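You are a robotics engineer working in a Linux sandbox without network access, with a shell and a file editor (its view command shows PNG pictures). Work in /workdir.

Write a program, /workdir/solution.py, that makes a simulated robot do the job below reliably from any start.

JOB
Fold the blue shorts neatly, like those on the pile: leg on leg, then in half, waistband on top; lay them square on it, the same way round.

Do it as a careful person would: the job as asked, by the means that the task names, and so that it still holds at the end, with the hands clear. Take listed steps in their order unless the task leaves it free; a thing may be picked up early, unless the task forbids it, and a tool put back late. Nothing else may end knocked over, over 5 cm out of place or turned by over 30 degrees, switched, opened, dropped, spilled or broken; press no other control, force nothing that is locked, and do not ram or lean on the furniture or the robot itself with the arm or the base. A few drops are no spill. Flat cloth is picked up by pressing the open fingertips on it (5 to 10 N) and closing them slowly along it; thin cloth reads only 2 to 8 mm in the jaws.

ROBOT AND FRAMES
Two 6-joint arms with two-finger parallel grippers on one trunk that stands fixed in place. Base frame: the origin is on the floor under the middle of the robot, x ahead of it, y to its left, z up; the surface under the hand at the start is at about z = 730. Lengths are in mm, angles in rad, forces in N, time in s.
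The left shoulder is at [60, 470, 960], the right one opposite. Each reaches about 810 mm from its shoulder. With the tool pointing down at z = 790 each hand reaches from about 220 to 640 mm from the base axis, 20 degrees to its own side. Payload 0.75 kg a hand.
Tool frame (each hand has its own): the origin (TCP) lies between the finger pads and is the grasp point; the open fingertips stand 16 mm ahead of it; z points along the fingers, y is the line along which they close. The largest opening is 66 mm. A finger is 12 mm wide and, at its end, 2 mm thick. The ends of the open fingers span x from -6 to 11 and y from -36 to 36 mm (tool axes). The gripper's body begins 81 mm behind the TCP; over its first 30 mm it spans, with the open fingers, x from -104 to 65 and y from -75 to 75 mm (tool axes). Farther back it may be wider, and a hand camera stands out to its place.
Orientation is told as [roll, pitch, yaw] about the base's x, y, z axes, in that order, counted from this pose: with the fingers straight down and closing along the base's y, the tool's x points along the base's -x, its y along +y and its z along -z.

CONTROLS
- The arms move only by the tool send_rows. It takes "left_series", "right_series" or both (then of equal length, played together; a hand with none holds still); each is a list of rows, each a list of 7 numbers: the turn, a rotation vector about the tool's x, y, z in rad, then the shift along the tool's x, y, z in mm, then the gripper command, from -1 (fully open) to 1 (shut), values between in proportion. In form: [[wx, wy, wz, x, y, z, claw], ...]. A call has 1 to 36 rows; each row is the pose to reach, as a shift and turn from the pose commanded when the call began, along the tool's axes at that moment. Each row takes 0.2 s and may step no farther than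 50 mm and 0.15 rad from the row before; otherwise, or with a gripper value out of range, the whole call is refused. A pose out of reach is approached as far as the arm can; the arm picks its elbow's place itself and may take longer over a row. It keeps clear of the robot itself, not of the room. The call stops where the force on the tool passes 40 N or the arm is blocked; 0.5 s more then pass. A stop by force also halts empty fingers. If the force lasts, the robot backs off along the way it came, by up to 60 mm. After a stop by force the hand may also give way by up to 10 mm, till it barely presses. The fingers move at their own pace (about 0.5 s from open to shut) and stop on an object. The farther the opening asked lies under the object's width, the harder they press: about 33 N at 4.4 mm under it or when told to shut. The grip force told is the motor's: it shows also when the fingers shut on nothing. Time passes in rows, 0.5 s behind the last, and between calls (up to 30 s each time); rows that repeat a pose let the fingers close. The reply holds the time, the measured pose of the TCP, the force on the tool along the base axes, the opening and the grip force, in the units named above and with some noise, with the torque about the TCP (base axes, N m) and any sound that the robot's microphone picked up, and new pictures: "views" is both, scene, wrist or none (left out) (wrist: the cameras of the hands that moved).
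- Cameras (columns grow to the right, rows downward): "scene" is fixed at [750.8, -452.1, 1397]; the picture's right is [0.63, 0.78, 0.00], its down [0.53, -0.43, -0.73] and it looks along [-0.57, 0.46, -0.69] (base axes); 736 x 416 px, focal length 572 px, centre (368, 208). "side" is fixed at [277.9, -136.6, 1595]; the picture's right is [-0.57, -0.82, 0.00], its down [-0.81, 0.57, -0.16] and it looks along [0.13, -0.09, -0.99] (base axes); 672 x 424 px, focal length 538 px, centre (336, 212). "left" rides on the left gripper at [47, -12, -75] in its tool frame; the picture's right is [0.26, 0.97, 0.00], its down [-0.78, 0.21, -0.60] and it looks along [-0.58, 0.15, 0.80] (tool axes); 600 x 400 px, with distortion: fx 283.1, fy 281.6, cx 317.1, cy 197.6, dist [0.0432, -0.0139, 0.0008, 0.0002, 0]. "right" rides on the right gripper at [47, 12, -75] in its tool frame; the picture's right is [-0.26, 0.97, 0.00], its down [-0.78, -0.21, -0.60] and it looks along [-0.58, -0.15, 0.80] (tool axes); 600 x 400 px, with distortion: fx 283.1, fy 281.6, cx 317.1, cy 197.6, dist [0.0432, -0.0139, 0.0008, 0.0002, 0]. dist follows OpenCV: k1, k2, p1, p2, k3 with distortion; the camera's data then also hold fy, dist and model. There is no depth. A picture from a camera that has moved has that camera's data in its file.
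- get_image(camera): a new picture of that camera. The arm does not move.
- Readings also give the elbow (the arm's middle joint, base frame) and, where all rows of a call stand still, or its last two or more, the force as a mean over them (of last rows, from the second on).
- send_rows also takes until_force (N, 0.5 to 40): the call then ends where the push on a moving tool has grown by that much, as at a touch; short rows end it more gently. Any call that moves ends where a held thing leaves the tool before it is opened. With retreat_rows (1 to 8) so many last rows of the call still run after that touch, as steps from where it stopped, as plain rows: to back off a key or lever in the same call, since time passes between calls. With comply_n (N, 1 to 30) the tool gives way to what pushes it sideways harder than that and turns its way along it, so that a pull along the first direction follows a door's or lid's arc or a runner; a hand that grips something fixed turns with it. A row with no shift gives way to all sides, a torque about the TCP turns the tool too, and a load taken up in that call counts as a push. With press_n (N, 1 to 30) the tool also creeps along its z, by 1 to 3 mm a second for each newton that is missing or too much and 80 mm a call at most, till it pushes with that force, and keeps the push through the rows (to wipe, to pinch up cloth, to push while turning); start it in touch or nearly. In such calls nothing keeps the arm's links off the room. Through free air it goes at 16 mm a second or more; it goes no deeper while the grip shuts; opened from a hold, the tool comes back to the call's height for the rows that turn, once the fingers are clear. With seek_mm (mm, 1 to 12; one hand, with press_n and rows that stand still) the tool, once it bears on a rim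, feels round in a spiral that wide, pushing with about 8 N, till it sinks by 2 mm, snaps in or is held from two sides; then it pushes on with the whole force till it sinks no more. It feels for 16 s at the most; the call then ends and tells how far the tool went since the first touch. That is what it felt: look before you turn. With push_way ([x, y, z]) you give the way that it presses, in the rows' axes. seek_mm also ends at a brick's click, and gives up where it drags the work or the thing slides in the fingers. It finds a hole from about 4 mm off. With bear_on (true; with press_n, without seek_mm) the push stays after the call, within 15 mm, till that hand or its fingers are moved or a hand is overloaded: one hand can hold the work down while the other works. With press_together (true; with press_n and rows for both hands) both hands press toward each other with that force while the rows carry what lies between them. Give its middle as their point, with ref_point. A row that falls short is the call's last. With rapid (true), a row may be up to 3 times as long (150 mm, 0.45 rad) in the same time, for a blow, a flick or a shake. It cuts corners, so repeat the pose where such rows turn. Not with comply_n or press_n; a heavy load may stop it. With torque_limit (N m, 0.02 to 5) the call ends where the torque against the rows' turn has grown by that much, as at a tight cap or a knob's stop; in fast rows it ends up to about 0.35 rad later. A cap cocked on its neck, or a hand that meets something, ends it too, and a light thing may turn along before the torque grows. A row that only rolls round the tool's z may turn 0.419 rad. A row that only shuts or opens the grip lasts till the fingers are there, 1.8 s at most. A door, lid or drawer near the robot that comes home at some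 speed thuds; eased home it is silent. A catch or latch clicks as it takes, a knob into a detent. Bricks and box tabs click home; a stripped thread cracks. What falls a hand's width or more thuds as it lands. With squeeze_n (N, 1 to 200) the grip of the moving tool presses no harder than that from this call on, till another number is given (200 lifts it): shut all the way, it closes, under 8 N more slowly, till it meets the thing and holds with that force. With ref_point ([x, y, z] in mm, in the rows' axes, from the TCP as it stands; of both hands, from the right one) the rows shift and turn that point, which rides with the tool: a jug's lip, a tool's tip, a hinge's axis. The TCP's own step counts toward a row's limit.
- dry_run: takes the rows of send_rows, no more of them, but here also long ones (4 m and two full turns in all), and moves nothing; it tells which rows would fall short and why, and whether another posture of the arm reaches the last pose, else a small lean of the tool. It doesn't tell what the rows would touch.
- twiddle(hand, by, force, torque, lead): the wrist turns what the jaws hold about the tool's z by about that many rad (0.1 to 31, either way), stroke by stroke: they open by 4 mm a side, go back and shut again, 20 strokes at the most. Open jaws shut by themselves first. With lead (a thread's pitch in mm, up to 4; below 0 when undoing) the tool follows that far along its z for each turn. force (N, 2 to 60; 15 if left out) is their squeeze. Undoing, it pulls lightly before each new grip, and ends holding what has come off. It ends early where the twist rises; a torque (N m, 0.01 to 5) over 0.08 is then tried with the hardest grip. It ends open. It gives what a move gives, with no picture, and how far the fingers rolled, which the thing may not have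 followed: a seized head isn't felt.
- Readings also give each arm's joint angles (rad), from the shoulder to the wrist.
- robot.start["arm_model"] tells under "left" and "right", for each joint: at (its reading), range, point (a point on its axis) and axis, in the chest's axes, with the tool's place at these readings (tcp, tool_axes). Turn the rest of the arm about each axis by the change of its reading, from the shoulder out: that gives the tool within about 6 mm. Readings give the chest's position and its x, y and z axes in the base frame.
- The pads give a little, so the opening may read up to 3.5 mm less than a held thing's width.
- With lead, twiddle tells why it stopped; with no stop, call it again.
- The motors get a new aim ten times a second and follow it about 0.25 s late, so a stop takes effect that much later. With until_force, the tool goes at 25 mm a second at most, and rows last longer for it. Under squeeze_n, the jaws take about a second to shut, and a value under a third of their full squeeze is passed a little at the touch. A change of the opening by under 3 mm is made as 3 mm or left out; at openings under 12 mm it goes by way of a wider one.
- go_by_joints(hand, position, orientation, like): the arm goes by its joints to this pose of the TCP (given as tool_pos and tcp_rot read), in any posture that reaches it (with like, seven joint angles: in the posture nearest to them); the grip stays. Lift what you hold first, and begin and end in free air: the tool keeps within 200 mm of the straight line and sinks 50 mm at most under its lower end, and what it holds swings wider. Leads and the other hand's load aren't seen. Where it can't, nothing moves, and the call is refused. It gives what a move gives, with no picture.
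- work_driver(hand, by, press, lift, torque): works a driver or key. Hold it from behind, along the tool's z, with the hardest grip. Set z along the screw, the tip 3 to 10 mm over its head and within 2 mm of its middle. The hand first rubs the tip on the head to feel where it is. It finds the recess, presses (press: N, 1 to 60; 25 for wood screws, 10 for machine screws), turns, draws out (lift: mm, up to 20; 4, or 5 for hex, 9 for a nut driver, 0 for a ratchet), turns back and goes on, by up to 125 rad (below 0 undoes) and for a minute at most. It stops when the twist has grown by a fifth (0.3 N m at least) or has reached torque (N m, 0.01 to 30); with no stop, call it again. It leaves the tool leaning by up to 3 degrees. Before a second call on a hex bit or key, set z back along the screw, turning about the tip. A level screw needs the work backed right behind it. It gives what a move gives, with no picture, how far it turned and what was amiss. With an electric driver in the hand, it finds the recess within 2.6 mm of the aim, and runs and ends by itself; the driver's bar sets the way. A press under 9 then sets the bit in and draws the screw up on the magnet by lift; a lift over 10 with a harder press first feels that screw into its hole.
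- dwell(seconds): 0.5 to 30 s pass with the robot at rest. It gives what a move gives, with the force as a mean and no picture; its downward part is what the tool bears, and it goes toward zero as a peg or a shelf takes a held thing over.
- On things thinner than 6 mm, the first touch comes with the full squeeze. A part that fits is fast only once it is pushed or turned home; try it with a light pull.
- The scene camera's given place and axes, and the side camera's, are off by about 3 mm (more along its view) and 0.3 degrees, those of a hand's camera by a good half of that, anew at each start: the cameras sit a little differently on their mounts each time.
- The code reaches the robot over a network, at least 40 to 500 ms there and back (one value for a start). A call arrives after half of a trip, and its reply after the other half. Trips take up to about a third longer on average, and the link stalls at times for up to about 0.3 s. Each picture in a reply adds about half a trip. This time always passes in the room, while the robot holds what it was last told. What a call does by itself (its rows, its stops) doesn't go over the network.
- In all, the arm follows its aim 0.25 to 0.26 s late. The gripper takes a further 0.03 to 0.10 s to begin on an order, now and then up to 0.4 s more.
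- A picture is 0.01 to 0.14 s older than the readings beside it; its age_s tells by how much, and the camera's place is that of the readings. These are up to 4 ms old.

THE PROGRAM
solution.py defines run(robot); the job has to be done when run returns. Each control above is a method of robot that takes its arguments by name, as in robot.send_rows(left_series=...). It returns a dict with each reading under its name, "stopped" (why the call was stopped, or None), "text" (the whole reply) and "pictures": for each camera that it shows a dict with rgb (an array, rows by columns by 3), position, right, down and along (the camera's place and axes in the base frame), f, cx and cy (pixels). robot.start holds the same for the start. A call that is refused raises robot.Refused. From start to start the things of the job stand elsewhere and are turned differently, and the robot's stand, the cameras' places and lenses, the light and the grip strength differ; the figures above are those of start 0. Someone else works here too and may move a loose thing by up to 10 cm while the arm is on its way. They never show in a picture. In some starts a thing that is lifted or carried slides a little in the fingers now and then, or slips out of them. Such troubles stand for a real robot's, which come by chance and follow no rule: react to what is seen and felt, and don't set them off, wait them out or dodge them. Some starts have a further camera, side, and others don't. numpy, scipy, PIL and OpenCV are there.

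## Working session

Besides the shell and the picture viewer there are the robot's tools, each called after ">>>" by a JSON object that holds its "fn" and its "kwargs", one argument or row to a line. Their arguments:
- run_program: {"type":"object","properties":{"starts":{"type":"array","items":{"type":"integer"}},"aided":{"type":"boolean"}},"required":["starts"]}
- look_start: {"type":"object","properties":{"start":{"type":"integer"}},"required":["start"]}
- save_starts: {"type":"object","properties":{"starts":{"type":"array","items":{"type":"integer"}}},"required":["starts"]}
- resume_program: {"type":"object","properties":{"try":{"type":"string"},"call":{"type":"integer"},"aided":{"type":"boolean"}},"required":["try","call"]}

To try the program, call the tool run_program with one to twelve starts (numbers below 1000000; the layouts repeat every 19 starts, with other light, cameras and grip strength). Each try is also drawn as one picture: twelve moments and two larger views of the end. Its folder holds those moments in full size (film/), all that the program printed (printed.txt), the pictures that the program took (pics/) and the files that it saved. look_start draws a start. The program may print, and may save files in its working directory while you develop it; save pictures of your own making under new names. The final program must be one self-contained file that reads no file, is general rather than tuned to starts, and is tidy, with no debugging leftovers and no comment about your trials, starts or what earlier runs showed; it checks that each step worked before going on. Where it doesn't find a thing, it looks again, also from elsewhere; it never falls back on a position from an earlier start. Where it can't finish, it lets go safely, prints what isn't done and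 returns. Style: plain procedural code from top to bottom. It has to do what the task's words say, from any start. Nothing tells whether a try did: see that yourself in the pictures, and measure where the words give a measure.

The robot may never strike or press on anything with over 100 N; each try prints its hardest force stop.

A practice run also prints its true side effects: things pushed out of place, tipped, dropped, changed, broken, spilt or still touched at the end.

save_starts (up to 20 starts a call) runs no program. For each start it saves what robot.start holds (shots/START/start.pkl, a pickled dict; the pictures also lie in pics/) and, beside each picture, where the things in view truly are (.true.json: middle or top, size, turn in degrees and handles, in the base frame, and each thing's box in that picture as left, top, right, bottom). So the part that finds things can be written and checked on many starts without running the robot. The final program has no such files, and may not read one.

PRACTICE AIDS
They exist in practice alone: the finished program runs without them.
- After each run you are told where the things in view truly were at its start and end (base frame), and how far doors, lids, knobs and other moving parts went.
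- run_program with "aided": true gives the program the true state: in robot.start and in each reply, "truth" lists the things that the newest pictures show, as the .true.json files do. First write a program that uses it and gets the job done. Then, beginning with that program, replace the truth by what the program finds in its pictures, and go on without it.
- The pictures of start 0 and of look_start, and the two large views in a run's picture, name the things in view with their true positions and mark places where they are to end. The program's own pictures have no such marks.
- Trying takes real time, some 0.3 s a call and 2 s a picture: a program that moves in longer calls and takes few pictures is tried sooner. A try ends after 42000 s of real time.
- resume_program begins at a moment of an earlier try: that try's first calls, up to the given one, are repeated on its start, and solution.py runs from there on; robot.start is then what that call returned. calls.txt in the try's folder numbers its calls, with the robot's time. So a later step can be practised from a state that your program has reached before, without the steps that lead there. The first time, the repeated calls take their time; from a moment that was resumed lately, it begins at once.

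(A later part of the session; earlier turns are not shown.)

```bash
cd /workdir && cat dev/core.py
```

```text
import cv2
import numpy as np
from scipy.optimize import least_squares
from scipy.spatial.transform import Rotation

LEFT, RIGHT = "left", "right"
HANDS = (LEFT, RIGHT)
SHOULDER = {LEFT: np.array([60.0, 470.0, 960.0]), RIGHT: np.array([60.0, -470.0, 960.0])}
FINGERS_DOWN = np.diag([-1.0, 1.0, -1.0])
TIP = 16.0
TABLE = 730.0
PILE_TOP = TABLE + 32
PILE_EDGE = TABLE + 19

# Outlines are given as (u, n): u runs from the hems to the waist, n to the left of the centre seam.
SIDE = np.array([(187, 0), (183, 8), (172, 15), (150, 19), (0, 35), (0, 318), (165, 303), (177, 298), (188, 287), (210, 286),
                 (250, 279), (300, 265), (350, 246), (400, 223), (440, 198), (483, 198), (478, 160), (478, 0)], float)
SPREAD = np.vstack([SIDE, SIDE[-2:0:-1] * [1, -1]])
HALVED = SIDE[::-1] * [1, -1]
FOLDED = np.array([(2, -9), (280, -4), (279, -201), (240, -202), (204, -222), (204, -297), (191, -298), (191, -311), (60, -301), (3, -286)], float)

MIDDLE = np.array([139.0, -158.5])

MAP_X, MAP_Y, CELL = (100.0, 900.0), (-950.0, 600.0), 5.0
ARM_DOUBT = np.r_[[0.03] * 6, [0.003] * 3, [0.003] * 3, [1.5] * 3]
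MOUNT_DOUBT = np.r_[[0.005] * 3, [3.0] * 3]

state = {}


class Failed(Exception):
    """A step could not be done."""


# ---------------------------------------------------------------- geometry

def unit(angle):
    return np.array([np.cos(angle), np.sin(angle)])


def axes(angle):
    return np.array([unit(angle), unit(angle + np.pi / 2)])


def world(pose, points):
    return pose[:2] + np.asarray(points, float) @ axes(pose[2])


def local(pose, points):
    return (np.asarray(points, float) - pose[:2]) @ axes(pose[2]).T


def at_height(point, z):
    return np.array([point[0], point[1], z], float)


def turn(vector):
    return Rotation.from_rotvec(vector).as_matrix()


def turn_vector(matrix):
    return Rotation.from_matrix(matrix).as_rotvec()


def outside(outline, points):
    """Signed distance of the points from a clockwise outline, positive outside."""
    edge = np.roll(outline, -1, 0) - outline
    offset = points[:, None] - outline
    rest = offset - np.clip((offset * edge).sum(2) / (edge * edge).sum(1), 0, 1)[..., None] * edge
    distance = np.hypot(rest[..., 0], rest[..., 1]).min(1)
    with np.errstate(divide="ignore", invalid="ignore"):
        share = offset[..., 1] / edge[:, 1]
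        crossed = (share >= 0) & (share < 1) & (offset[..., 0] < share * edge[:, 0])
    return np.where(crossed.sum(1) % 2, -distance, distance)


# ---------------------------------------------------------------- where the hands truly are

def reading(hand, reply):
    rotation = Rotation.from_euler("xyz", reply[hand + "_tcp_rot"]).as_matrix() @ FINGERS_DOWN
    return np.array(reply[hand + "_tool_pos"]) + TIP * rotation[:, 2], rotation


def error_twists(hand, reply, point):
    """Turn and shift at a point on the hand for each unit of joint offset, joint sag and camera mount error."""
    model = state["model"][hand]
    rotation, shift, joints = np.eye(3), np.zeros(3), []
    for place, axis, was, now in zip(model["point"], model["axis"], model["at"], reply[hand + "_joint angles"]):
        place, axis = rotation @ place + shift, rotation @ axis
        if axis.any():
            joints.append((place + reply["chest position"], axis))
            step = turn(axis * (now - was))
            rotation, shift = step @ rotation, step @ (shift - place) + place
    places, ways = np.array(joints).transpose(1, 0, 2)
    offsets = np.c_[ways, np.cross(ways, point - places)]
    tip, tool = reading(hand, reply)
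    weights = [(8, (places[1] + places[2]) / 2), (4, places[2]), (7, (places[2] + places[4]) / 2), (10, tip - 120 * tool[:, 2])]
    sag = [offsets[joint] * sum(np.cross(place - places[joint], [0, 0, -weight / 1000]) @ ways[joint] for weight, place in weights[first:])
           for joint, first in ((1, 0), (2, 2), (4, 3))]
    return np.vstack([offsets, sag, np.kron(np.eye(2), tool.T)])


def where(hand):
    """The true place of the fingertips and the tool's true axes."""
    tip, tool = reading(hand, state["reply"])
    twist = state["error"][hand][:9] @ error_twists(hand, state["reply"], tip)[:9]
    return tip + twist[3:], turn(twist[:3]) @ tool


# ---------------------------------------------------------------- pictures

def chroma(rgb):
    """Blueness, greenness and brightness of each pixel."""
    log = np.log(cv2.GaussianBlur(rgb.astype(np.float32), (0, 0), 0.9) + 4)
    return log[..., 2] - log[..., 0], log[..., 1] - (log[..., 0] + log[..., 2]) / 2, np.exp(log.max(2))


def colour_cast(pictures):
    """The camera's cast: the shift that brings its commonest hues onto denim blue, wood and grey."""
    blueness, greenness, bright = np.hstack([np.array(chroma(picture["rgb"])).reshape(3, -1) for picture in pictures])
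    hues, shifts = np.arange(-1.5, 1.5, 0.02), np.arange(-0.45, 0.46, 0.02)
    counts = np.sqrt(np.convolve(np.histogram(blueness[bright > 50], len(hues), (-1.51, 1.49))[0], np.hanning(11), "same"))
    shift = shifts[np.argmax(sum(share * np.interp(shifts + hue, hues, counts) for hue, share in ((0.5, 1), (-0.71, 1), (-0.02, 0.5))))]
    blue = (np.abs(blueness - shift - 0.5) < 0.15) & (bright > 50)
    return shift, np.median(greenness[blue]) + 0.03 if blue.sum() > 500 else 0.0


def near(mask, radius):
    solid = cv2.morphologyEx(mask.astype(np.uint8), cv2.MORPH_OPEN, np.ones((3, 3), np.uint8))
    return cv2.dilate(solid, cv2.getStructuringElement(cv2.MORPH_ELLIPSE, (2 * radius + 1,) * 2)) > 0


def crossings(field, allowed):
    """Sub-pixel places where the field changes its sign."""
    found = []
    for down, right in ((1, 0), (0, 1)):
        here, there = field[:-1, :-1], field[down:field.shape[0] - 1 + down, right:field.shape[1] - 1 + right]
        rows, columns = np.nonzero((here * there < 0) & allowed[:-1, :-1])
        share = here[rows, columns] / (here[rows, columns] - there[rows, columns])
        found.append(np.c_[columns + share * right, rows + share * down])
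    return np.vstack(found)


def make_view(camera, reply):
    """A picture sorted into blue, red and wood, with the sight lines to the edges of the blue and of the red."""
    picture = reply["pictures"][camera]
    blueness, greenness, bright = chroma(picture["rgb"])
    blueness, greenness = blueness - state["cast"][camera][0], greenness - state["cast"][camera][1]
    blue = (blueness > 0.22) & (np.abs(greenness) < 0.13) & (bright > 25)
    wood = (blueness < -0.4) & (greenness > -0.08) & (greenness < 0.2) & (bright > 40)
    red = (blueness < -0.35) & (greenness < -0.19) & (bright > 35)
    view = {"camera": camera, "blue": blue, "red": red, "wood": wood, "bright": bright, "origin": np.array(picture["position"], float),
            "axes": np.array([picture["right"], picture["down"], picture["along"]], float),
            "lens": np.array([[picture["f"], 0, picture["cx"]], [0, picture.get("fy", picture["f"]), picture["cy"]], [0, 0, 1]], float),
            "distortion": np.array(picture.get("dist", np.zeros(5)), float), "lines": {}}
    view["twists"] = error_twists(camera, reply, view["origin"]) if camera in HANDS else np.eye(6)
    edges = {"blue": crossings(blueness + 0.08, near(blue, 4) & near(wood | red, 4)), "red": crossings(greenness + 0.17, near(red, 4) & ~near(blue, 4))}
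    for colour, pixels in edges.items():
        pixels = pixels[::1 + len(pixels) // 400]
        flat = cv2.undistortPoints(pixels[:, None], view["lens"], view["distortion"])[:, 0] if len(pixels) else pixels
        view["lines"][colour] = np.c_[flat, np.ones(len(flat))]
    return view


def camera_pose(view, error=None):
    twist = (state["error"][view["camera"]] if error is None else error) @ view["twists"]
    return view["origin"] + twist[3:], view["axes"] @ turn(twist[:3]).T


def on_plane(view, lines, z, error=None):
    """Where sight lines meet the level z, and how many millimetres a pixel spans there."""
    origin, frame = camera_pose(view, error)
    ways = lines @ frame
    length = (z - origin[2]) / np.minimum(ways[:, 2], -1e-3)
    return origin[:2] + length[:, None] * ways[:, :2], length * np.linalg.norm(ways, axis=1) / view["lens"][0, 0]


def sample(view, image, points, z):
    """What an image of this view shows at points on the level z; 0 outside the picture."""
    origin, frame = camera_pose(view)
    seen = (points - origin[:2]) @ frame[:, :2].T + (z - origin[2]) * frame[:, 2]
    flat = seen[..., :2] / np.maximum(seen[..., 2:], 1e-3)
    radius = np.minimum((flat ** 2).sum(-1, keepdims=True), 3)
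    pixels = flat * (1 + view["distortion"][0] * radius + view["distortion"][1] * radius ** 2) * np.diag(view["lens"])[:2] + view["lens"][:2, 2]
    return cv2.remap(image.astype(np.float32), np.clip(pixels, -9, 9999).astype(np.float32), None, cv2.INTER_LINEAR)


def evidence(views, colour, points, z):
    """From 1 where the views show the colour to -1 where they show what lies under it; 0 where nothing is seen."""
    total = 0
    for view in views:
        under = view["wood"] | view["red"] if colour == "blue" else view["wood"]
        total = total + sample(view, view[colour] * 1.0 - under, points, z)
    return np.clip(total, -1, 1)


def grid(xs, ys):
    return np.stack(np.meshgrid(xs, ys, indexing="ij"), -1)


def search(views, colour, outline, z, angles):
    """The rough pose at which the outline best encloses the colour."""
    seen = evidence(views, colour, grid(np.arange(MAP_X[0] - 150, MAP_X[1] + 150, CELL), np.arange(*MAP_Y, CELL)), z).astype(np.float32)
    best = (-np.inf, None)
    for angle in angles:
        corners = outline @ axes(angle)
        low = corners.min(0) - 30
        inner = np.zeros(((corners.max(0) + 30 - low) / CELL).astype(int), np.uint8)
        cv2.fillPoly(inner, [np.round((corners - low)[:, ::-1] / CELL).astype(np.int32)], 1)
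        scores = cv2.matchTemplate(seen, 2 * inner.astype(np.float32) - cv2.dilate(inner, np.ones((11, 11), np.uint8)), cv2.TM_CCORR) / inner.sum()
        cell = np.unravel_index(scores.argmax(), scores.shape)
        if scores[cell] > best[0]:
            best = (scores[cell], np.r_[[MAP_X[0] - 150, MAP_Y[0]] + CELL * np.array(cell) - low, angle])
    return best[1] if best[0] > 0.5 else None


def edge_points(views, colour, z):
    return np.vstack([points[span < 3.5] for points, span in (on_plane(view, view["lines"][colour], z) for view in views)])


def refine(points, outline, pose, part=None, gates=(25, 12)):
    """The pose that lays the outline on the edge points; part picks those that count by their (u, n)."""
    for gate in gates:
        inside = local(pose, points)
        chosen = points[(np.abs(outside(outline, inside)) < gate) & (part(*inside.T) if part else True)]
        if len(chosen) < 40:
            return None
        pose = least_squares(lambda p: outside(outline, local(p, chosen)), pose, loss="cauchy", f_scale=gate / 4, x_scale=[1, 1, 0.004]).x
    return pose


def calibrate(views, pose):
    """Fits the errors of all cameras and joints, and the pose of the spread shorts, to the shorts' edges."""
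    cameras = sorted({view["camera"] for view in views})
    doubts = [ARM_DOUBT if camera in HANDS else MOUNT_DOUBT for camera in cameras]
    cuts = np.cumsum([len(doubt) for doubt in doubts])

    def unpack(x):
        *parts, shift = np.split(x, cuts)
        return {camera: part * doubt for camera, part, doubt in zip(cameras, parts, doubts)}, pose + shift * [5, 5, 0.02]

    def misfit(x, chosen):
        errors, shorts = unpack(x)
        found = [on_plane(view, lines, TABLE + 3, errors[view["camera"]]) for view, lines in zip(views, chosen)]
        return [(outside(SPREAD, local(shorts, points)), span) for points, span in found]

    x = np.zeros(cuts[-1] + 3)
    every = [view["lines"]["blue"][::1 + len(view["lines"]["blue"]) // 100] for view in views]
    for gate, weight in ((70, 0.1), (12, 0.3)):
        chosen = [lines[(np.abs(miss) < gate) & (span < 3.5)] for lines, (miss, span) in zip(every, misfit(x, every))]
        x = least_squares(lambda y: np.concatenate([weight * miss / (span + 0.5) for miss, span in misfit(y, chosen)] + [y[:-3]]), x, loss="soft_l1", max_nfev=25).x
    errors, shorts = unpack(x)
    return errors, shorts, np.median(np.abs(np.concatenate([miss for miss, _ in misfit(x, every)])))
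```

>>> {"fn": "run_program", "kwargs": {
  "starts": [0,4,3,15,8,14],
  "aided": true
}}

```text
start 0: the program crashed; ended at 241 s after 110 calls; force stops 0; side effects: wash pile was pushed out of place; picture: runs/023_start0/film.png
truly, at the start (base frame, mm): blue shorts middle [478.0, -110.0, 733.0], its own corners (two of the hem, then the upper outer ends) [[240.0, 207.0, 736.0], [240.0, -427.0, 736.0], [720.0, -308.0, 737.0], [719.0, 85.0, 740.0]], the middle of its top edge [720.0, -110.0, 732.0], 100% lying open; folded red shorts middle [492.0, -614.0, 754.0], turned -86.0 degrees; folded grey shorts middle [485.0, -614.0, 738.0], turned -89.0 degrees
truly, at the end (base frame, mm): blue shorts middle [457.0, 172.0, 742.0], its own corners (two of the hem, then the upper outer ends) [[323.0, -26.0, 741.0], [308.0, -19.0, 733.0], [634.0, 117.0, 733.0], [626.0, 101.0, 742.0]], the middle of its top edge [645.0, 295.0, 747.0], 38% lying open
Traceback (most recent call last):
  File "solution.py", line 909, in run
    lay_on_pile(robot, halved, pile); keep("laid", pile=pile, home=home)
    ~~~~~~~~~~~^^^^^^^^^^^^^^^^^^^^^
  File "solution.py", line 834, in lay_on_pile
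    halved, tips = lift_fold_line(robot, halved)
                   ~~~~~~~~~~~~~~^^^^^^^^^^^^^^^
  File "solution.py", line 828, in lift_fold_line
    halved = locate(robot, OVER_HALVED, "blue", HALVED, TABLE + 4, halved[2])
  File "solution.py", line 509, in locate
    raise Failed("the " + colour + " shorts don't lie as they should")
<run_path>.Failed: the blue shorts don't lie as they should

During handling of the above exception, another exception occurred:

Traceback (most recent call last):
  File "solution.py", line 924, in run
    P("FAILED", why); release(robot, HANDS, 50.0); look(robot, both((340, 300, 1040), -0.5, 0.0))
                      ~~~~~~~^^^^^^^^^^^^^^^^^^^^
  File "solution.py", line 470, in release
    play(robot, paths)
    ~~~~^^^^^^^^^^^^^^
  File "solution.py", line 357, in play
    raise Failed("a move ended early: " + (reply["stopped"] or "out of reach"))
<run_path>.Failed: a move ended early: out of reach

start 4: the program ran to its end; ended at 191 s after 86 calls; force stops 0; side effects: wash pile was pushed out of place; picture: runs/023_start4/film.png
truly, at the start (base frame, mm): blue shorts middle [428.0, 40.0, 733.0], its own corners (two of the hem, then the upper outer ends) [[190.0, 357.0, 736.0], [190.0, -277.0, 736.0], [670.0, -158.0, 737.0], [669.0, 235.0, 740.0]], the middle of its top edge [670.0, 40.0, 732.0], 100% lying open; folded red shorts middle [373.0, -480.0, 754.0], turned -88.0 degrees; folded grey shorts middle [366.0, -481.0, 738.0], turned -90.0 degrees
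truly, at the end (base frame, mm): blue shorts middle [462.0, 152.0, 735.0], its own corners (two of the hem, then the upper outer ends) [[231.0, -29.0, 741.0], [232.0, -23.0, 732.0], [697.0, 102.0, 734.0], [704.0, 103.0, 749.0]], the middle of its top edge [698.0, 292.0, 742.0], 49% lying open; folded red shorts middle [389.0, -190.0, 754.0], turned -94.0 degrees; folded grey shorts middle [381.0, -186.0, 738.0], turned -97.0 degrees; short hedge middle [355.0, 595.0, 746.0], turned -92.0 degrees; short hedge middle [407.0, 590.0, 746.0], turned -93.0 degrees

start 3: the program ran to its end; ended at 156 s after 83 calls; force stops 0; side effects: wash pile was pushed out of place; picture: runs/023_start3/film.png
truly, at the start (base frame, mm): blue shorts middle [428.0, -60.0, 733.0], its own corners (two of the hem, then the upper outer ends) [[190.0, 257.0, 736.0], [190.0, -377.0, 736.0], [670.0, -258.0, 737.0], [669.0, 135.0, 740.0]], the middle of its top edge [670.0, -60.0, 732.0], 100% lying open; folded red shorts middle [404.0, -567.0, 754.0], turned -91.0 degrees
truly, at the end (base frame, mm): blue shorts middle [468.0, 151.0, 735.0], its own corners (two of the hem, then the upper outer ends) [[239.0, -36.0, 744.0], [240.0, -29.0, 732.0], [700.0, 109.0, 732.0], [713.0, 106.0, 746.0]], the middle of its top edge [700.0, 296.0, 744.0], 49% lying open; folded red shorts middle [428.0, -174.0, 754.0], turned -66.0 degrees; folded grey shorts middle [413.0, -163.0, 738.0], turned -69.0 degrees; short hedge middle [355.0, 495.0, 746.0], turned -92.0 degrees; short hedge middle [407.0, 490.0, 746.0], turned -93.0 degrees; short hedge middle [459.0, 500.0, 746.0], turned -88.0 degrees; short hedge middle [511.0, 492.0, 746.0], turned -88.0 degrees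; short hedge middle [563.0, 502.0, 746.0], turned -91.0 degrees

start 15: the program ran to its end; ended at 187 s after 89 calls; force stops 0; side effects: wash pile was pushed out of place; picture: runs/023_start15/film.png
truly, at the start (base frame, mm): blue shorts middle [428.0, -110.0, 733.0], its own corners (two of the hem, then the upper outer ends) [[190.0, 207.0, 736.0], [190.0, -427.0, 736.0], [670.0, -308.0, 737.0], [669.0, 85.0, 740.0]], the middle of its top edge [670.0, -110.0, 732.0], 100% lying open; folded red shorts middle [398.0, -656.0, 754.0], turned -91.0 degrees; folded grey shorts middle [389.0, -656.0, 738.0], turned -93.0 degrees
truly, at the end (base frame, mm): blue shorts middle [471.0, 156.0, 741.0], its own corners (two of the hem, then the upper outer ends) [[322.0, -35.0, 741.0], [313.0, -26.0, 732.0], [662.0, 118.0, 732.0], [670.0, 114.0, 745.0]], the middle of its top edge [651.0, 306.0, 742.0], 38% lying open; folded red shorts middle [409.0, -199.0, 754.0], turned -83.0 degrees; short hedge middle [355.0, 445.0, 746.0], turned -92.0 degrees; short hedge middle [407.0, 440.0, 746.0], turned -93.0 degrees; folded grey shorts middle [403.0, -194.0, 738.0], turned -86.0 degrees; short hedge middle [459.0, 450.0, 746.0], turned -88.0 degrees; short hedge middle [511.0, 442.0, 746.0], turned -88.0 degrees; short hedge middle [563.0, 452.0, 746.0], turned -91.0 degrees; short hedge middle [615.0, 445.0, 746.0], turned -88.0 degrees

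start 8: the program ran to its end; ended at 196 s after 101 calls; force stops 1, the hardest at 40 N; side effects: wash pile was pushed out of place; picture: runs/023_start8/film.png
truly, at the start (base frame, mm): blue shorts middle [428.0, -10.0, 733.0], its own corners (two of the hem, then the upper outer ends) [[190.0, 307.0, 736.0], [190.0, -327.0, 736.0], [670.0, -208.0, 737.0], [669.0, 185.0, 740.0]], the middle of its top edge [670.0, -10.0, 732.0], 100% lying open; folded red shorts middle [382.0, -509.0, 754.0], turned -86.0 degrees; folded grey shorts middle [375.0, -509.0, 738.0], turned -89.0 degrees
truly, at the end (base frame, mm): blue shorts middle [466.0, 163.0, 745.0], its own corners (two of the hem, then the upper outer ends) [[348.0, -29.0, 746.0], [326.0, -30.0, 733.0], [621.0, 99.0, 734.0], [622.0, 100.0, 748.0]], the middle of its top edge [627.0, 289.0, 737.0], 34% lying open; folded red shorts middle [408.0, -215.0, 754.0], turned -78.0 degrees; folded grey shorts middle [406.0, -199.0, 738.0], turned -79.0 degrees; short hedge middle [355.0, 545.0, 746.0], turned -92.0 degrees; short hedge middle [407.0, 540.0, 746.0], turned -93.0 degrees; short hedge middle [459.0, 550.0, 746.0], turned -88.0 degrees; short hedge middle [511.0, 542.0, 746.0], turned -88.0 degrees

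start 14: the program ran to its end; ended at 198 s after 83 calls; force stops 0; side effects: wash pile was pushed out of place; picture: runs/023_start14/film.png
truly, at the start (base frame, mm): blue shorts middle [497.0, -59.0, 733.0], its own corners (two of the hem, then the upper outer ends) [[273.0, 268.0, 737.0], [246.0, -365.0, 737.0], [730.0, -268.0, 737.0], [746.0, 125.0, 741.0]], the middle of its top edge [739.0, -69.0, 732.0], 100% lying open; folded red shorts middle [451.0, -621.0, 754.0], turned -98.0 degrees; folded grey shorts middle [445.0, -614.0, 738.0], turned -100.0 degrees
truly, at the end (base frame, mm): blue shorts middle [466.0, 148.0, 735.0], its own corners (two of the hem, then the upper outer ends) [[236.0, -36.0, 745.0], [241.0, -30.0, 732.0], [703.0, 103.0, 732.0], [708.0, 96.0, 744.0]], the middle of its top edge [701.0, 289.0, 746.0], 49% lying open; folded red shorts middle [418.0, -187.0, 754.0], turned -69.0 degrees; short hedge middle [405.0, 445.0, 746.0], turned -92.0 degrees; folded grey shorts middle [406.0, -177.0, 738.0], turned -72.0 degrees; short hedge middle [457.0, 440.0, 746.0], turned -93.0 degrees; short hedge middle [509.0, 450.0, 746.0], turned -88.0 degrees; short hedge middle [561.0, 442.0, 746.0], turned -88.0 degrees; short hedge middle [613.0, 452.0, 746.0], turned -91.0 degrees
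```

```bash
cd /workdir && for k in 0 4 3 15 8 14; do echo "=== $k"; grep -v '^\[\|^      T ' runs/023_start$k/log.txt | cut -c1-220; done
```

```text
=== 0
{'extra': 'slide'}
survey [ 243.5 -112.2    0.1] 0.5838522916967692 pile (array([ 495.2, -613.9]), np.float64(4.611917373195591))
KEEP surveyed after call 6
hover mismatch 0.021
locate (array([ 438.3, -113.5,   43.5]), np.float64(0.0))
goal [ 442.7 -114.2   44.1]
SEEN turned (array([ 438.3, -113.5,   43.5]), 'corners', [[7.0, 329.0], [0.0, -316.0], [465.0, -194.0], [476.0, 197.0]])
hover mismatch 0.01
locate (array([ 569.6, -291.8,   86.9]), np.float64(0.0))
goal [ 591.8 -279.7   92.8]
SEEN turned (array([ 569.6, -291.8,   86.9]), 'corners', [[2.0, 319.0], [-5.0, -286.0], [479.0, -194.0], [480.0, 201.0]])
KEEP turned after call 22
offsets {'right': array([2.2, 1.8]), 'left': array([0.2, 0.5])}
KEEP gripped after call 26
SEEN lower half (array([ 383. , -305.7,   91.2]), 'corners', [[10.0, 134.0], [16.0, -315.0], [479.0, -199.0], [499.0, 63.0]])
SEEN lower half (array([ 382.9, -298.9,   92.5]), 'corners', [[-18.0, -182.0], [2.0, -316.0], [469.0, -207.0], [475.0, -110.0]])
corners {'right': array([  -0.3, -318.8]), 'left': array([ 470.2, -212.4])} true [[   2.  -316.5]
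 [ 469.3 -207. ]]
locate (array([ 384. , -293.4,   91.1]), np.float64(0.013))
SEEN halved (array([ 384. , -293.4,   91.1]), 'corners', [[5.0, -313.0], [5.0, -315.0], [468.0, -195.0], [480.0, -187.0]])
KEEP halved after call 36
hover mismatch 0.01
locate (array([227.5, 294.3,  -0. ]), np.float64(0.011))
SEEN turned back (array([227.5, 294.3,  -0. ]), 'corners', [[-3.0, -314.0], [-2.0, -317.0], [468.0, -199.0], [475.0, -194.0]])
KEEP back after call 44
locate (array([ 346. , -464.6,    3.7]), np.float64(0.0))
hover mismatch 0.0
locate (array([258.3, -64.5,   3. ]), np.float64(0.0))
fetched [258.3 -64.5   3. ] goal [242.  -55.7   9.2] 42.95460467366732
hover mismatch 0.0
locate (array([252.8, -44.7,   3.6]), np.float64(0.0))
fetched [252.8 -44.7   3.6] goal [242.  -55.7   9.2] 20.983712254904532
KEEP fetched after call 64
offsets {'right': array([-11.5,   4.8]), 'left': array([-11.6, -17.4])}
tips {'left': array([219.3, -59. ]), 'right': array([ 224.6, -237.2])}
bare [np.float32(0.76517427), np.float32(0.0)]
locate (array([266.3, 289.7,   3.5]), np.float64(0.097))
offsets {'right': array([-7.9, 18.1]), 'left': array([ 33. , -11.3])}
      TEXT right hand out of reach, approached as far as the arm can: row 6 (row 6: joint 2 at its end (1 is at the shoulder); short by 1.0 mm and 0.0 rad)
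PINCH CUT a move ended early: out of reach
locate (array([244.8, 276.4,  10.7]), np.float64(0.077))
offsets {'right': None, 'left': array([-10.2, -33.4])}
PINCH CUT the edge to be pinched isn't under the right hand
locate (array([244.8, 276.6,  10.6]), np.float64(0.076))
offsets {'right': array([-2.9, 11.4]), 'left': array([ -6.1, -26.5])}
tips {'left': array([217.6, -72.3]), 'right': array([ 216.9, -227.7])}
bare [np.float32(0.9213116), np.float32(0.0)]
locate (array([248.6, 283.6,  11.9]), np.float64(0.122))
locate (array([242.3, 280.8,  13.8]), np.float64(0.128))
FAILED the blue shorts don't lie as they should
      TEXT right hand out of reach, approached as far as the arm can: row 5 (row 5: joint 5 at its end (1 is at the shoulder); short by 5.0 mm and 0.0 rad)
=== 4
{'extra': 'pat', 'let_go': (36.0, 0, (3, 6, 10, 25, 55, 85))}
survey [194.1  37.6  -0.2] 0.4937836404309326 pile (array([ 371.7, -480.5]), np.float64(2.370264824278318))
KEEP surveyed after call 6
hover mismatch 0.016
locate (array([433.8, -60. ,  41.8]), np.float64(0.0))
goal [442.7 -62.1  44.1]
SEEN turned (array([433.8, -60. ,  41.8]), 'corners', [[20.0, 346.0], [6.0, -316.0], [457.0, -187.0], [475.0, 200.0]])
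hover mismatch 0.0
locate (array([ 564.2, -282.3,   87.3]), np.float64(0.0))
goal [ 591.8 -279.7   92.8]
SEEN turned (array([ 564.2, -282.3,   87.3]), 'corners', [[5.0, 322.0], [-1.0, -287.0], [482.0, -190.0], [480.0, 204.0]])
KEEP turned after call 23
offsets {'right': array([-1. ,  3.4]), 'left': array([-1.5,  0.8])}
KEEP gripped after call 29
SEEN lower half (array([ 381.5, -289.9,   92.8]), 'corners', [[17.0, 127.0], [5.0, -317.0], [467.0, -209.0], [493.0, 48.0]])
SEEN lower half (array([ 381.8, -290.2,   93. ]), 'corners', [[5.0, -187.0], [4.0, -317.0], [467.0, -210.0], [484.0, -102.0]])
corners {'right': array([  -0.2, -318.4]), 'left': array([ 469.5, -214.4])} true [[   3.9 -316.8]
 [ 467.1 -209.5]]
locate (array([ 385.5, -287.3,   92. ]), np.float64(0.012))
SEEN halved (array([ 385.5, -287.3,   92. ]), 'corners', [[5.0, -321.0], [8.0, -314.0], [468.0, -199.0], [482.0, -194.0]])
KEEP halved after call 39
hover mismatch 0.021
locate (array([229. , 293.6,   0.9]), np.float64(0.012))
SEEN turned back (array([229. , 293.6,   0.9]), 'corners', [[-5.0, -324.0], [-3.0, -317.0], [465.0, -199.0], [472.0, -198.0]])
KEEP back after call 48
locate (array([ 227.5, -327.9,    2.4]), np.float64(0.0))
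hover mismatch 0.0
locate (array([261.7, -24.1,  -4.5]), np.float64(0.0))
fetched [261.7 -24.1  -4.5] goal [242.  -56.2  10. ] 49.555804096569204
hover mismatch 0.0
locate (array([262.5, -20.6,  -4.5]), np.float64(0.0))
fetched [262.5 -20.6  -4.5] goal [242.  -56.2  10. ] 46.10088145748481
hover mismatch 0.0
locate (array([260.9, -22.8,  -4. ]), np.float64(0.0))
fetched [260.9 -22.8  -4. ] goal [242.  -56.2  10. ] 45.60038926354118
hover mismatch 0.0
locate (array([263.7, -17.7,  -4.5]), np.float64(0.0))
fetched [263.7 -17.7  -4.5] goal [242.  -56.2  10. ] 42.80872744344131
FAILED the pile couldn't be brought near
=== 3
{'path': ((223, 240), (193, 170), (100, 90), (45, 35), (0, 16)), 'extra': 'flap'}
survey [189.2 -59.3  -0.1] 0.5144675143486513 pile (array([ 399.9, -564.8]), np.float64(-1.3237424854033804))
KEEP surveyed after call 6
hover mismatch 0.01
locate (array([436.5, -68.1,  42.8]), np.float64(0.0))
goal [442.7 -62.1  44.1]
SEEN turned (array([436.5, -68.1,  42.8]), 'corners', [[3.0, 321.0], [6.0, -326.0], [462.0, -182.0], [471.0, 198.0]])
hover mismatch 0.0
locate (array([ 587.1, -279.1,   91.5]), np.float64(0.0))
goal [ 591.8 -279.7   92.8]
SEEN turned (array([ 587.1, -279.1,   91.5]), 'corners', [[3.0, 317.0], [-3.0, -309.0], [474.0, -194.0], [476.0, 199.0]])
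KEEP turned after call 22
offsets {'right': array([-0.3,  6.5]), 'left': array([-3.1, -2. ])}
KEEP gripped after call 28
SEEN lower half (array([ 384.4, -289.1,   93.7]), 'corners', [[16.0, 127.0], [-2.0, -322.0], [460.0, -214.0], [493.0, 39.0]])
SEEN lower half (array([ 385.6, -289.2,   93.7]), 'corners', [[2.0, -181.0], [-1.0, -321.0], [461.0, -212.0], [484.0, -111.0]])
corners {'right': array([  -0.8, -318.4]), 'left': array([ 468.7, -210.8])} true [[  -1.4 -320.9]
 [ 460.5 -212.4]]
locate (array([ 390.7, -285.1,   91.8]), np.float64(0.013))
SEEN halved (array([ 390.7, -285.1,   91.8]), 'corners', [[6.0, -328.0], [7.0, -318.0], [462.0, -193.0], [480.0, -192.0]])
KEEP halved after call 38
hover mismatch 0.008
locate (array([228.1, 284.6,   1.6]), np.float64(0.012))
SEEN turned back (array([228.1, 284.6,   1.6]), 'corners', [[2.0, -321.0], [3.0, -314.0], [467.0, -189.0], [480.0, -192.0]])
KEEP back after call 46
locate (array([ 265.5, -404. ,   -1.2]), np.float64(0.0))
hover mismatch 0.0
locate (array([ 258.4, -168.8,   35.4]), np.float64(0.0))
fetched [ 258.4 -168.8   35.4] goal [242.  -65.   10.8] 103.36649637623395
hover mismatch 0.0
locate (array([ 240.8, -114.1,   30. ]), np.float64(0.0))
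fetched [ 240.8 -114.1   30. ] goal [242.  -65.   10.8] 68.30315086079413
hover mismatch 0.0
locate (array([233.2, -83.8,  24. ]), np.float64(0.0))
fetched [233.2 -83.8  24. ] goal [242.  -65.   10.8] 58.79653180948994
hover mismatch 0.0
locate (array([232.3, -83.8,  24.2]), np.float64(0.0))
fetched [232.3 -83.8  24.2] goal [242.  -65.   10.8] 59.688853321056875
FAILED the pile couldn't be brought near
=== 15
{'edge': (46.0, 9), 'stretch': (36, 6, 12), 'extra': 'slide'}
survey [ 188.1 -108.3   -0.4] 0.5502406777986266 pile (array([ 388.1, -654.4]), np.float64(-1.1674229887229917))
KEEP surveyed after call 6
hover mismatch 0.012
locate (array([ 444. , -122.2,   42.2]), np.float64(0.0))
goal [ 442.7 -110.4   44.1]
SEEN turned (array([ 444. , -122.2,   42.2]), 'corners', [[1.0, 322.0], [6.0, -321.0], [451.0, -179.0], [475.0, 198.0]])
hover mismatch 0.0
locate (array([ 579. , -290.5,   90. ]), np.float64(0.0))
goal [ 591.8 -279.7   92.8]
SEEN turned (array([ 579. , -290.5,   90. ]), 'corners', [[0.0, 313.0], [7.0, -313.0], [474.0, -194.0], [478.0, 197.0]])
KEEP turned after call 22
offsets {'right': array([-0.5,  2.2]), 'left': array([-2.2, -0.4])}
KEEP gripped after call 27
SEEN lower half (array([ 379.2, -294.5,   93.3]), 'corners', [[9.0, 117.0], [2.0, -326.0], [461.0, -212.0], [488.0, 42.0]])
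SEEN lower half (array([ 382.7, -295.2,   93.7]), 'corners', [[1.0, -186.0], [0.0, -323.0], [460.0, -212.0], [482.0, -104.0]])
corners {'right': array([  -0.6, -318.6]), 'left': array([ 469.2, -209.9])} true [[   0.4 -323. ]
 [ 460.5 -212.3]]
locate (array([ 387.6, -291.6,   91.9]), np.float64(0.009))
SEEN halved (array([ 387.6, -291.6,   91.9]), 'corners', [[7.0, -326.0], [7.0, -319.0], [463.0, -193.0], [477.0, -196.0]])
KEEP halved after call 37
hover mismatch 0.008
locate (array([232.3, 291.8,   0.9]), np.float64(0.013))
SEEN turned back (array([232.3, 291.8,   0.9]), 'corners', [[4.0, -324.0], [4.0, -317.0], [465.0, -192.0], [477.0, -196.0]])
KEEP back after call 46
locate (array([ 251.7, -495.1,    0.1]), np.float64(0.0))
hover mismatch 0.003
locate (array([261.9, -59.1,   4.5]), np.float64(0.0))
fetched [261.9 -59.1   4.5] goal [242.  -58.   10.1] 36.42474848020129
hover mismatch 0.0
locate (array([249.8, -49.9,   6.5]), np.float64(0.0))
fetched [249.8 -49.9   6.5] goal [242.  -58.   10.1] 13.719322595223202
KEEP fetched after call 68
offsets {'right': array([-4.7,  3. ]), 'left': array([-21.2, -13. ])}
tips {'left': array([215.2, -47.3]), 'right': array([ 221.8, -244.8])}
bare [np.float32(0.03846154), np.float32(0.0)]
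locate (array([180.4, 262.3,   6.1]), np.float64(0.131))
locate (array([182.8, 269. ,   4.3]), np.float64(0.13))
FAILED the blue shorts don't lie as they should
=== 8
{'path': ((205, 240), (160, 170), (80, 100), (30, 55), (0, 26)), 'stretch': (26, 0, 12), 'extra': 'pat'}
survey [191.6 -11.3   0.3] 0.5514106086502322 pile (array([ 381. , -506.7]), np.float64(4.012477885820669))
KEEP surveyed after call 6
hover mismatch 0.008
locate (array([434.9, -69.2,  43.4]), np.float64(0.0))
goal [442.7 -62.1  44.1]
SEEN turned (array([434.9, -69.2,  43.4]), 'corners', [[14.0, 332.0], [2.0, -321.0], [459.0, -190.0], [476.0, 196.0]])
hover mismatch 0.0
locate (array([ 585.1, -278.2,   89.8]), np.float64(0.0))
goal [ 591.8 -279.7   92.8]
SEEN turned (array([ 585.1, -278.2,   89.8]), 'corners', [[5.0, 321.0], [-4.0, -302.0], [476.0, -192.0], [476.0, 201.0]])
KEEP turned after call 23
offsets {'right': array([-0. ,  4.8]), 'left': array([-5.3, -0.7])}
KEEP gripped after call 28
SEEN lower half (array([ 381.6, -293.5,   91.1]), 'corners', [[25.0, 129.0], [13.0, -321.0], [475.0, -202.0], [497.0, 59.0]])
SEEN lower half (array([ 387. , -287.5,   92.8]), 'corners', [[-8.0, -180.0], [-2.0, -315.0], [464.0, -209.0], [469.0, -116.0]])
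corners {'right': array([   0.3, -318.6]), 'left': array([ 471.4, -208.3])} true [[  -1.8 -315.3]
 [ 463.9 -208.8]]
locate (array([ 383.8, -285. ,   90.5]), np.float64(0.012))
SEEN halved (array([ 383.8, -285. ,   90.5]), 'corners', [[-2.0, -309.0], [9.0, -320.0], [470.0, -195.0], [477.0, -194.0]])
KEEP halved after call 38
hover mismatch 0.01
locate (array([225.2, 287. ,   1.6]), np.float64(0.012))
SEEN turned back (array([225.2, 287. ,   1.6]), 'corners', [[-7.0, -307.0], [5.0, -320.0], [472.0, -196.0], [475.0, -198.0]])
KEEP back after call 47
locate (array([ 231.1, -357.3,    3.9]), np.float64(0.0))
hover mismatch 0.008
locate (array([ 240.6, -100.9,   20.6]), np.float64(0.0))
fetched [ 240.6 -100.9   20.6] goal [242.  -62.6  10.8] 37.58694637750443
hover mismatch 0.0
locate (array([239.1, -70.9,  15.4]), np.float64(0.0))
fetched [239.1 -70.9  15.4] goal [242.  -62.6  10.8] 18.696456944727316
KEEP fetched after call 66
offsets {'right': array([-1. ,  3.2]), 'left': array([-12.4,  -7.5])}
tips {'left': array([219.3, -49.2]), 'right': array([ 224.7, -237.6])}
bare [np.float32(0.6923077), np.float32(0.0)]
locate (array([256. , 271.6,  12.6]), np.float64(0.076))
offsets {'right': array([-10.8,   4.2]), 'left': array([ 24. , -18.5])}
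      TEXT stops so far: 1, the hardest at 40 N | stopped in row 3 (right hand): the force on the tool passed its limit at 40 N (the readings are from after the stop); the commanded pose is now the measured one
      TEXT stops so far: 1, the hardest at 40 N
      TEXT stops so far: 1, the hardest at 40 N
tips {'left': array([219.6, -69.7]), 'right': array([ 219.2, -234.8])}
      TEXT stops so far: 1, the hardest at 40 N
bare [np.float32(0.30709136), np.float32(0.0)]
      TEXT stops so far: 1, the hardest at 40 N
      TEXT stops so far: 1, the hardest at 40 N
      TEXT stops so far: 1, the hardest at 40 N
locate (array([268.4, 277.6,  11.4]), np.float64(0.13))
      TEXT stops so far: 1, the hardest at 40 N
      TEXT stops so far: 1, the hardest at 40 N
      TEXT stops so far: 1, the hardest at 40 N
locate (array([271.3, 278.7,  10.5]), np.float64(0.129))
FAILED the blue shorts don't lie as they should
      TEXT stops so far: 1, the hardest at 40 N
      TEXT stops so far: 1, the hardest at 40 N
=== 14
{'corner': 30.0, 'edge': (50.0, 10), 'let_go': (56.0, 50, (0, 0, 2, 4, 6, 25, 55, 85))}
survey [260.7 -45.9  -2.4] 0.5038115005703474 pile (array([ 452.2, -615.9]), np.float64(-7.676951982236322))
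KEEP surveyed after call 6
hover mismatch 0.003
locate (array([440.2, -63.6,  42. ]), np.float64(0.0))
goal [442.7 -62.1  44.1]
SEEN turned (array([440.2, -63.6,  42. ]), 'corners', [[13.0, 329.0], [0.0, -327.0], [461.0, -196.0], [470.0, 192.0]])
hover mismatch 0.0
locate (array([ 575. , -282.2,   89.4]), np.float64(0.0))
goal [ 591.8 -279.7   92.8]
SEEN turned (array([ 575. , -282.2,   89.4]), 'corners', [[1.0, 320.0], [1.0, -316.0], [476.0, -195.0], [473.0, 198.0]])
KEEP turned after call 22
offsets {'right': array([-0.7,  3.7]), 'left': array([-2.2, -0.2])}
KEEP gripped after call 28
SEEN lower half (array([ 372.4, -290.6,   91.9]), 'corners', [[10.0, 118.0], [-2.0, -323.0], [460.0, -211.0], [488.0, 43.0]])
SEEN lower half (array([ 378.8, -294.1,   92.9]), 'corners', [[-0.0, -185.0], [-4.0, -316.0], [460.0, -212.0], [481.0, -112.0]])
corners {'right': array([  -0.4, -318.5]), 'left': array([ 470.3, -212. ])} true [[  -3.6 -316.4]
 [ 460.1 -212.3]]
locate (array([ 380.8, -287.3,   90.3]), np.float64(0.013))
SEEN halved (array([ 380.8, -287.3,   90.3]), 'corners', [[-1.0, -322.0], [4.0, -315.0], [463.0, -191.0], [472.0, -196.0]])
KEEP halved after call 38
hover mismatch 0.01
locate (array([228.6, 286.4,   1. ]), np.float64(0.011))
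SEEN turned back (array([228.6, 286.4,   1. ]), 'corners', [[2.0, -322.0], [7.0, -317.0], [471.0, -191.0], [476.0, -198.0]])
KEEP back after call 46
locate (array([ 335.4, -439.3,   -7.5]), np.float64(0.0))
hover mismatch 0.0
locate (array([ 273.4, -216.5,   48. ]), np.float64(0.0))
fetched [ 273.4 -216.5   48. ] goal [242.  -63.4  10.1] 153.41874760602215
hover mismatch 0.0
locate (array([233.5, -77.6,  20. ]), np.float64(0.0))
fetched [233.5 -77.6  20. ] goal [242.  -63.4  10.1] 42.923547291182985
hover mismatch 0.0
locate (array([232.8, -78.8,  20.2]), np.float64(0.0))
fetched [232.8 -78.8  20.2] goal [242.  -63.4  10.1] 42.82194968766364
hover mismatch 0.0
locate (array([231.9, -80.2,  20.3]), np.float64(0.0))
fetched [231.9 -80.2  20.3] goal [242.  -63.4  10.1] 41.96206086523156
FAILED the pile couldn't be brought near
```

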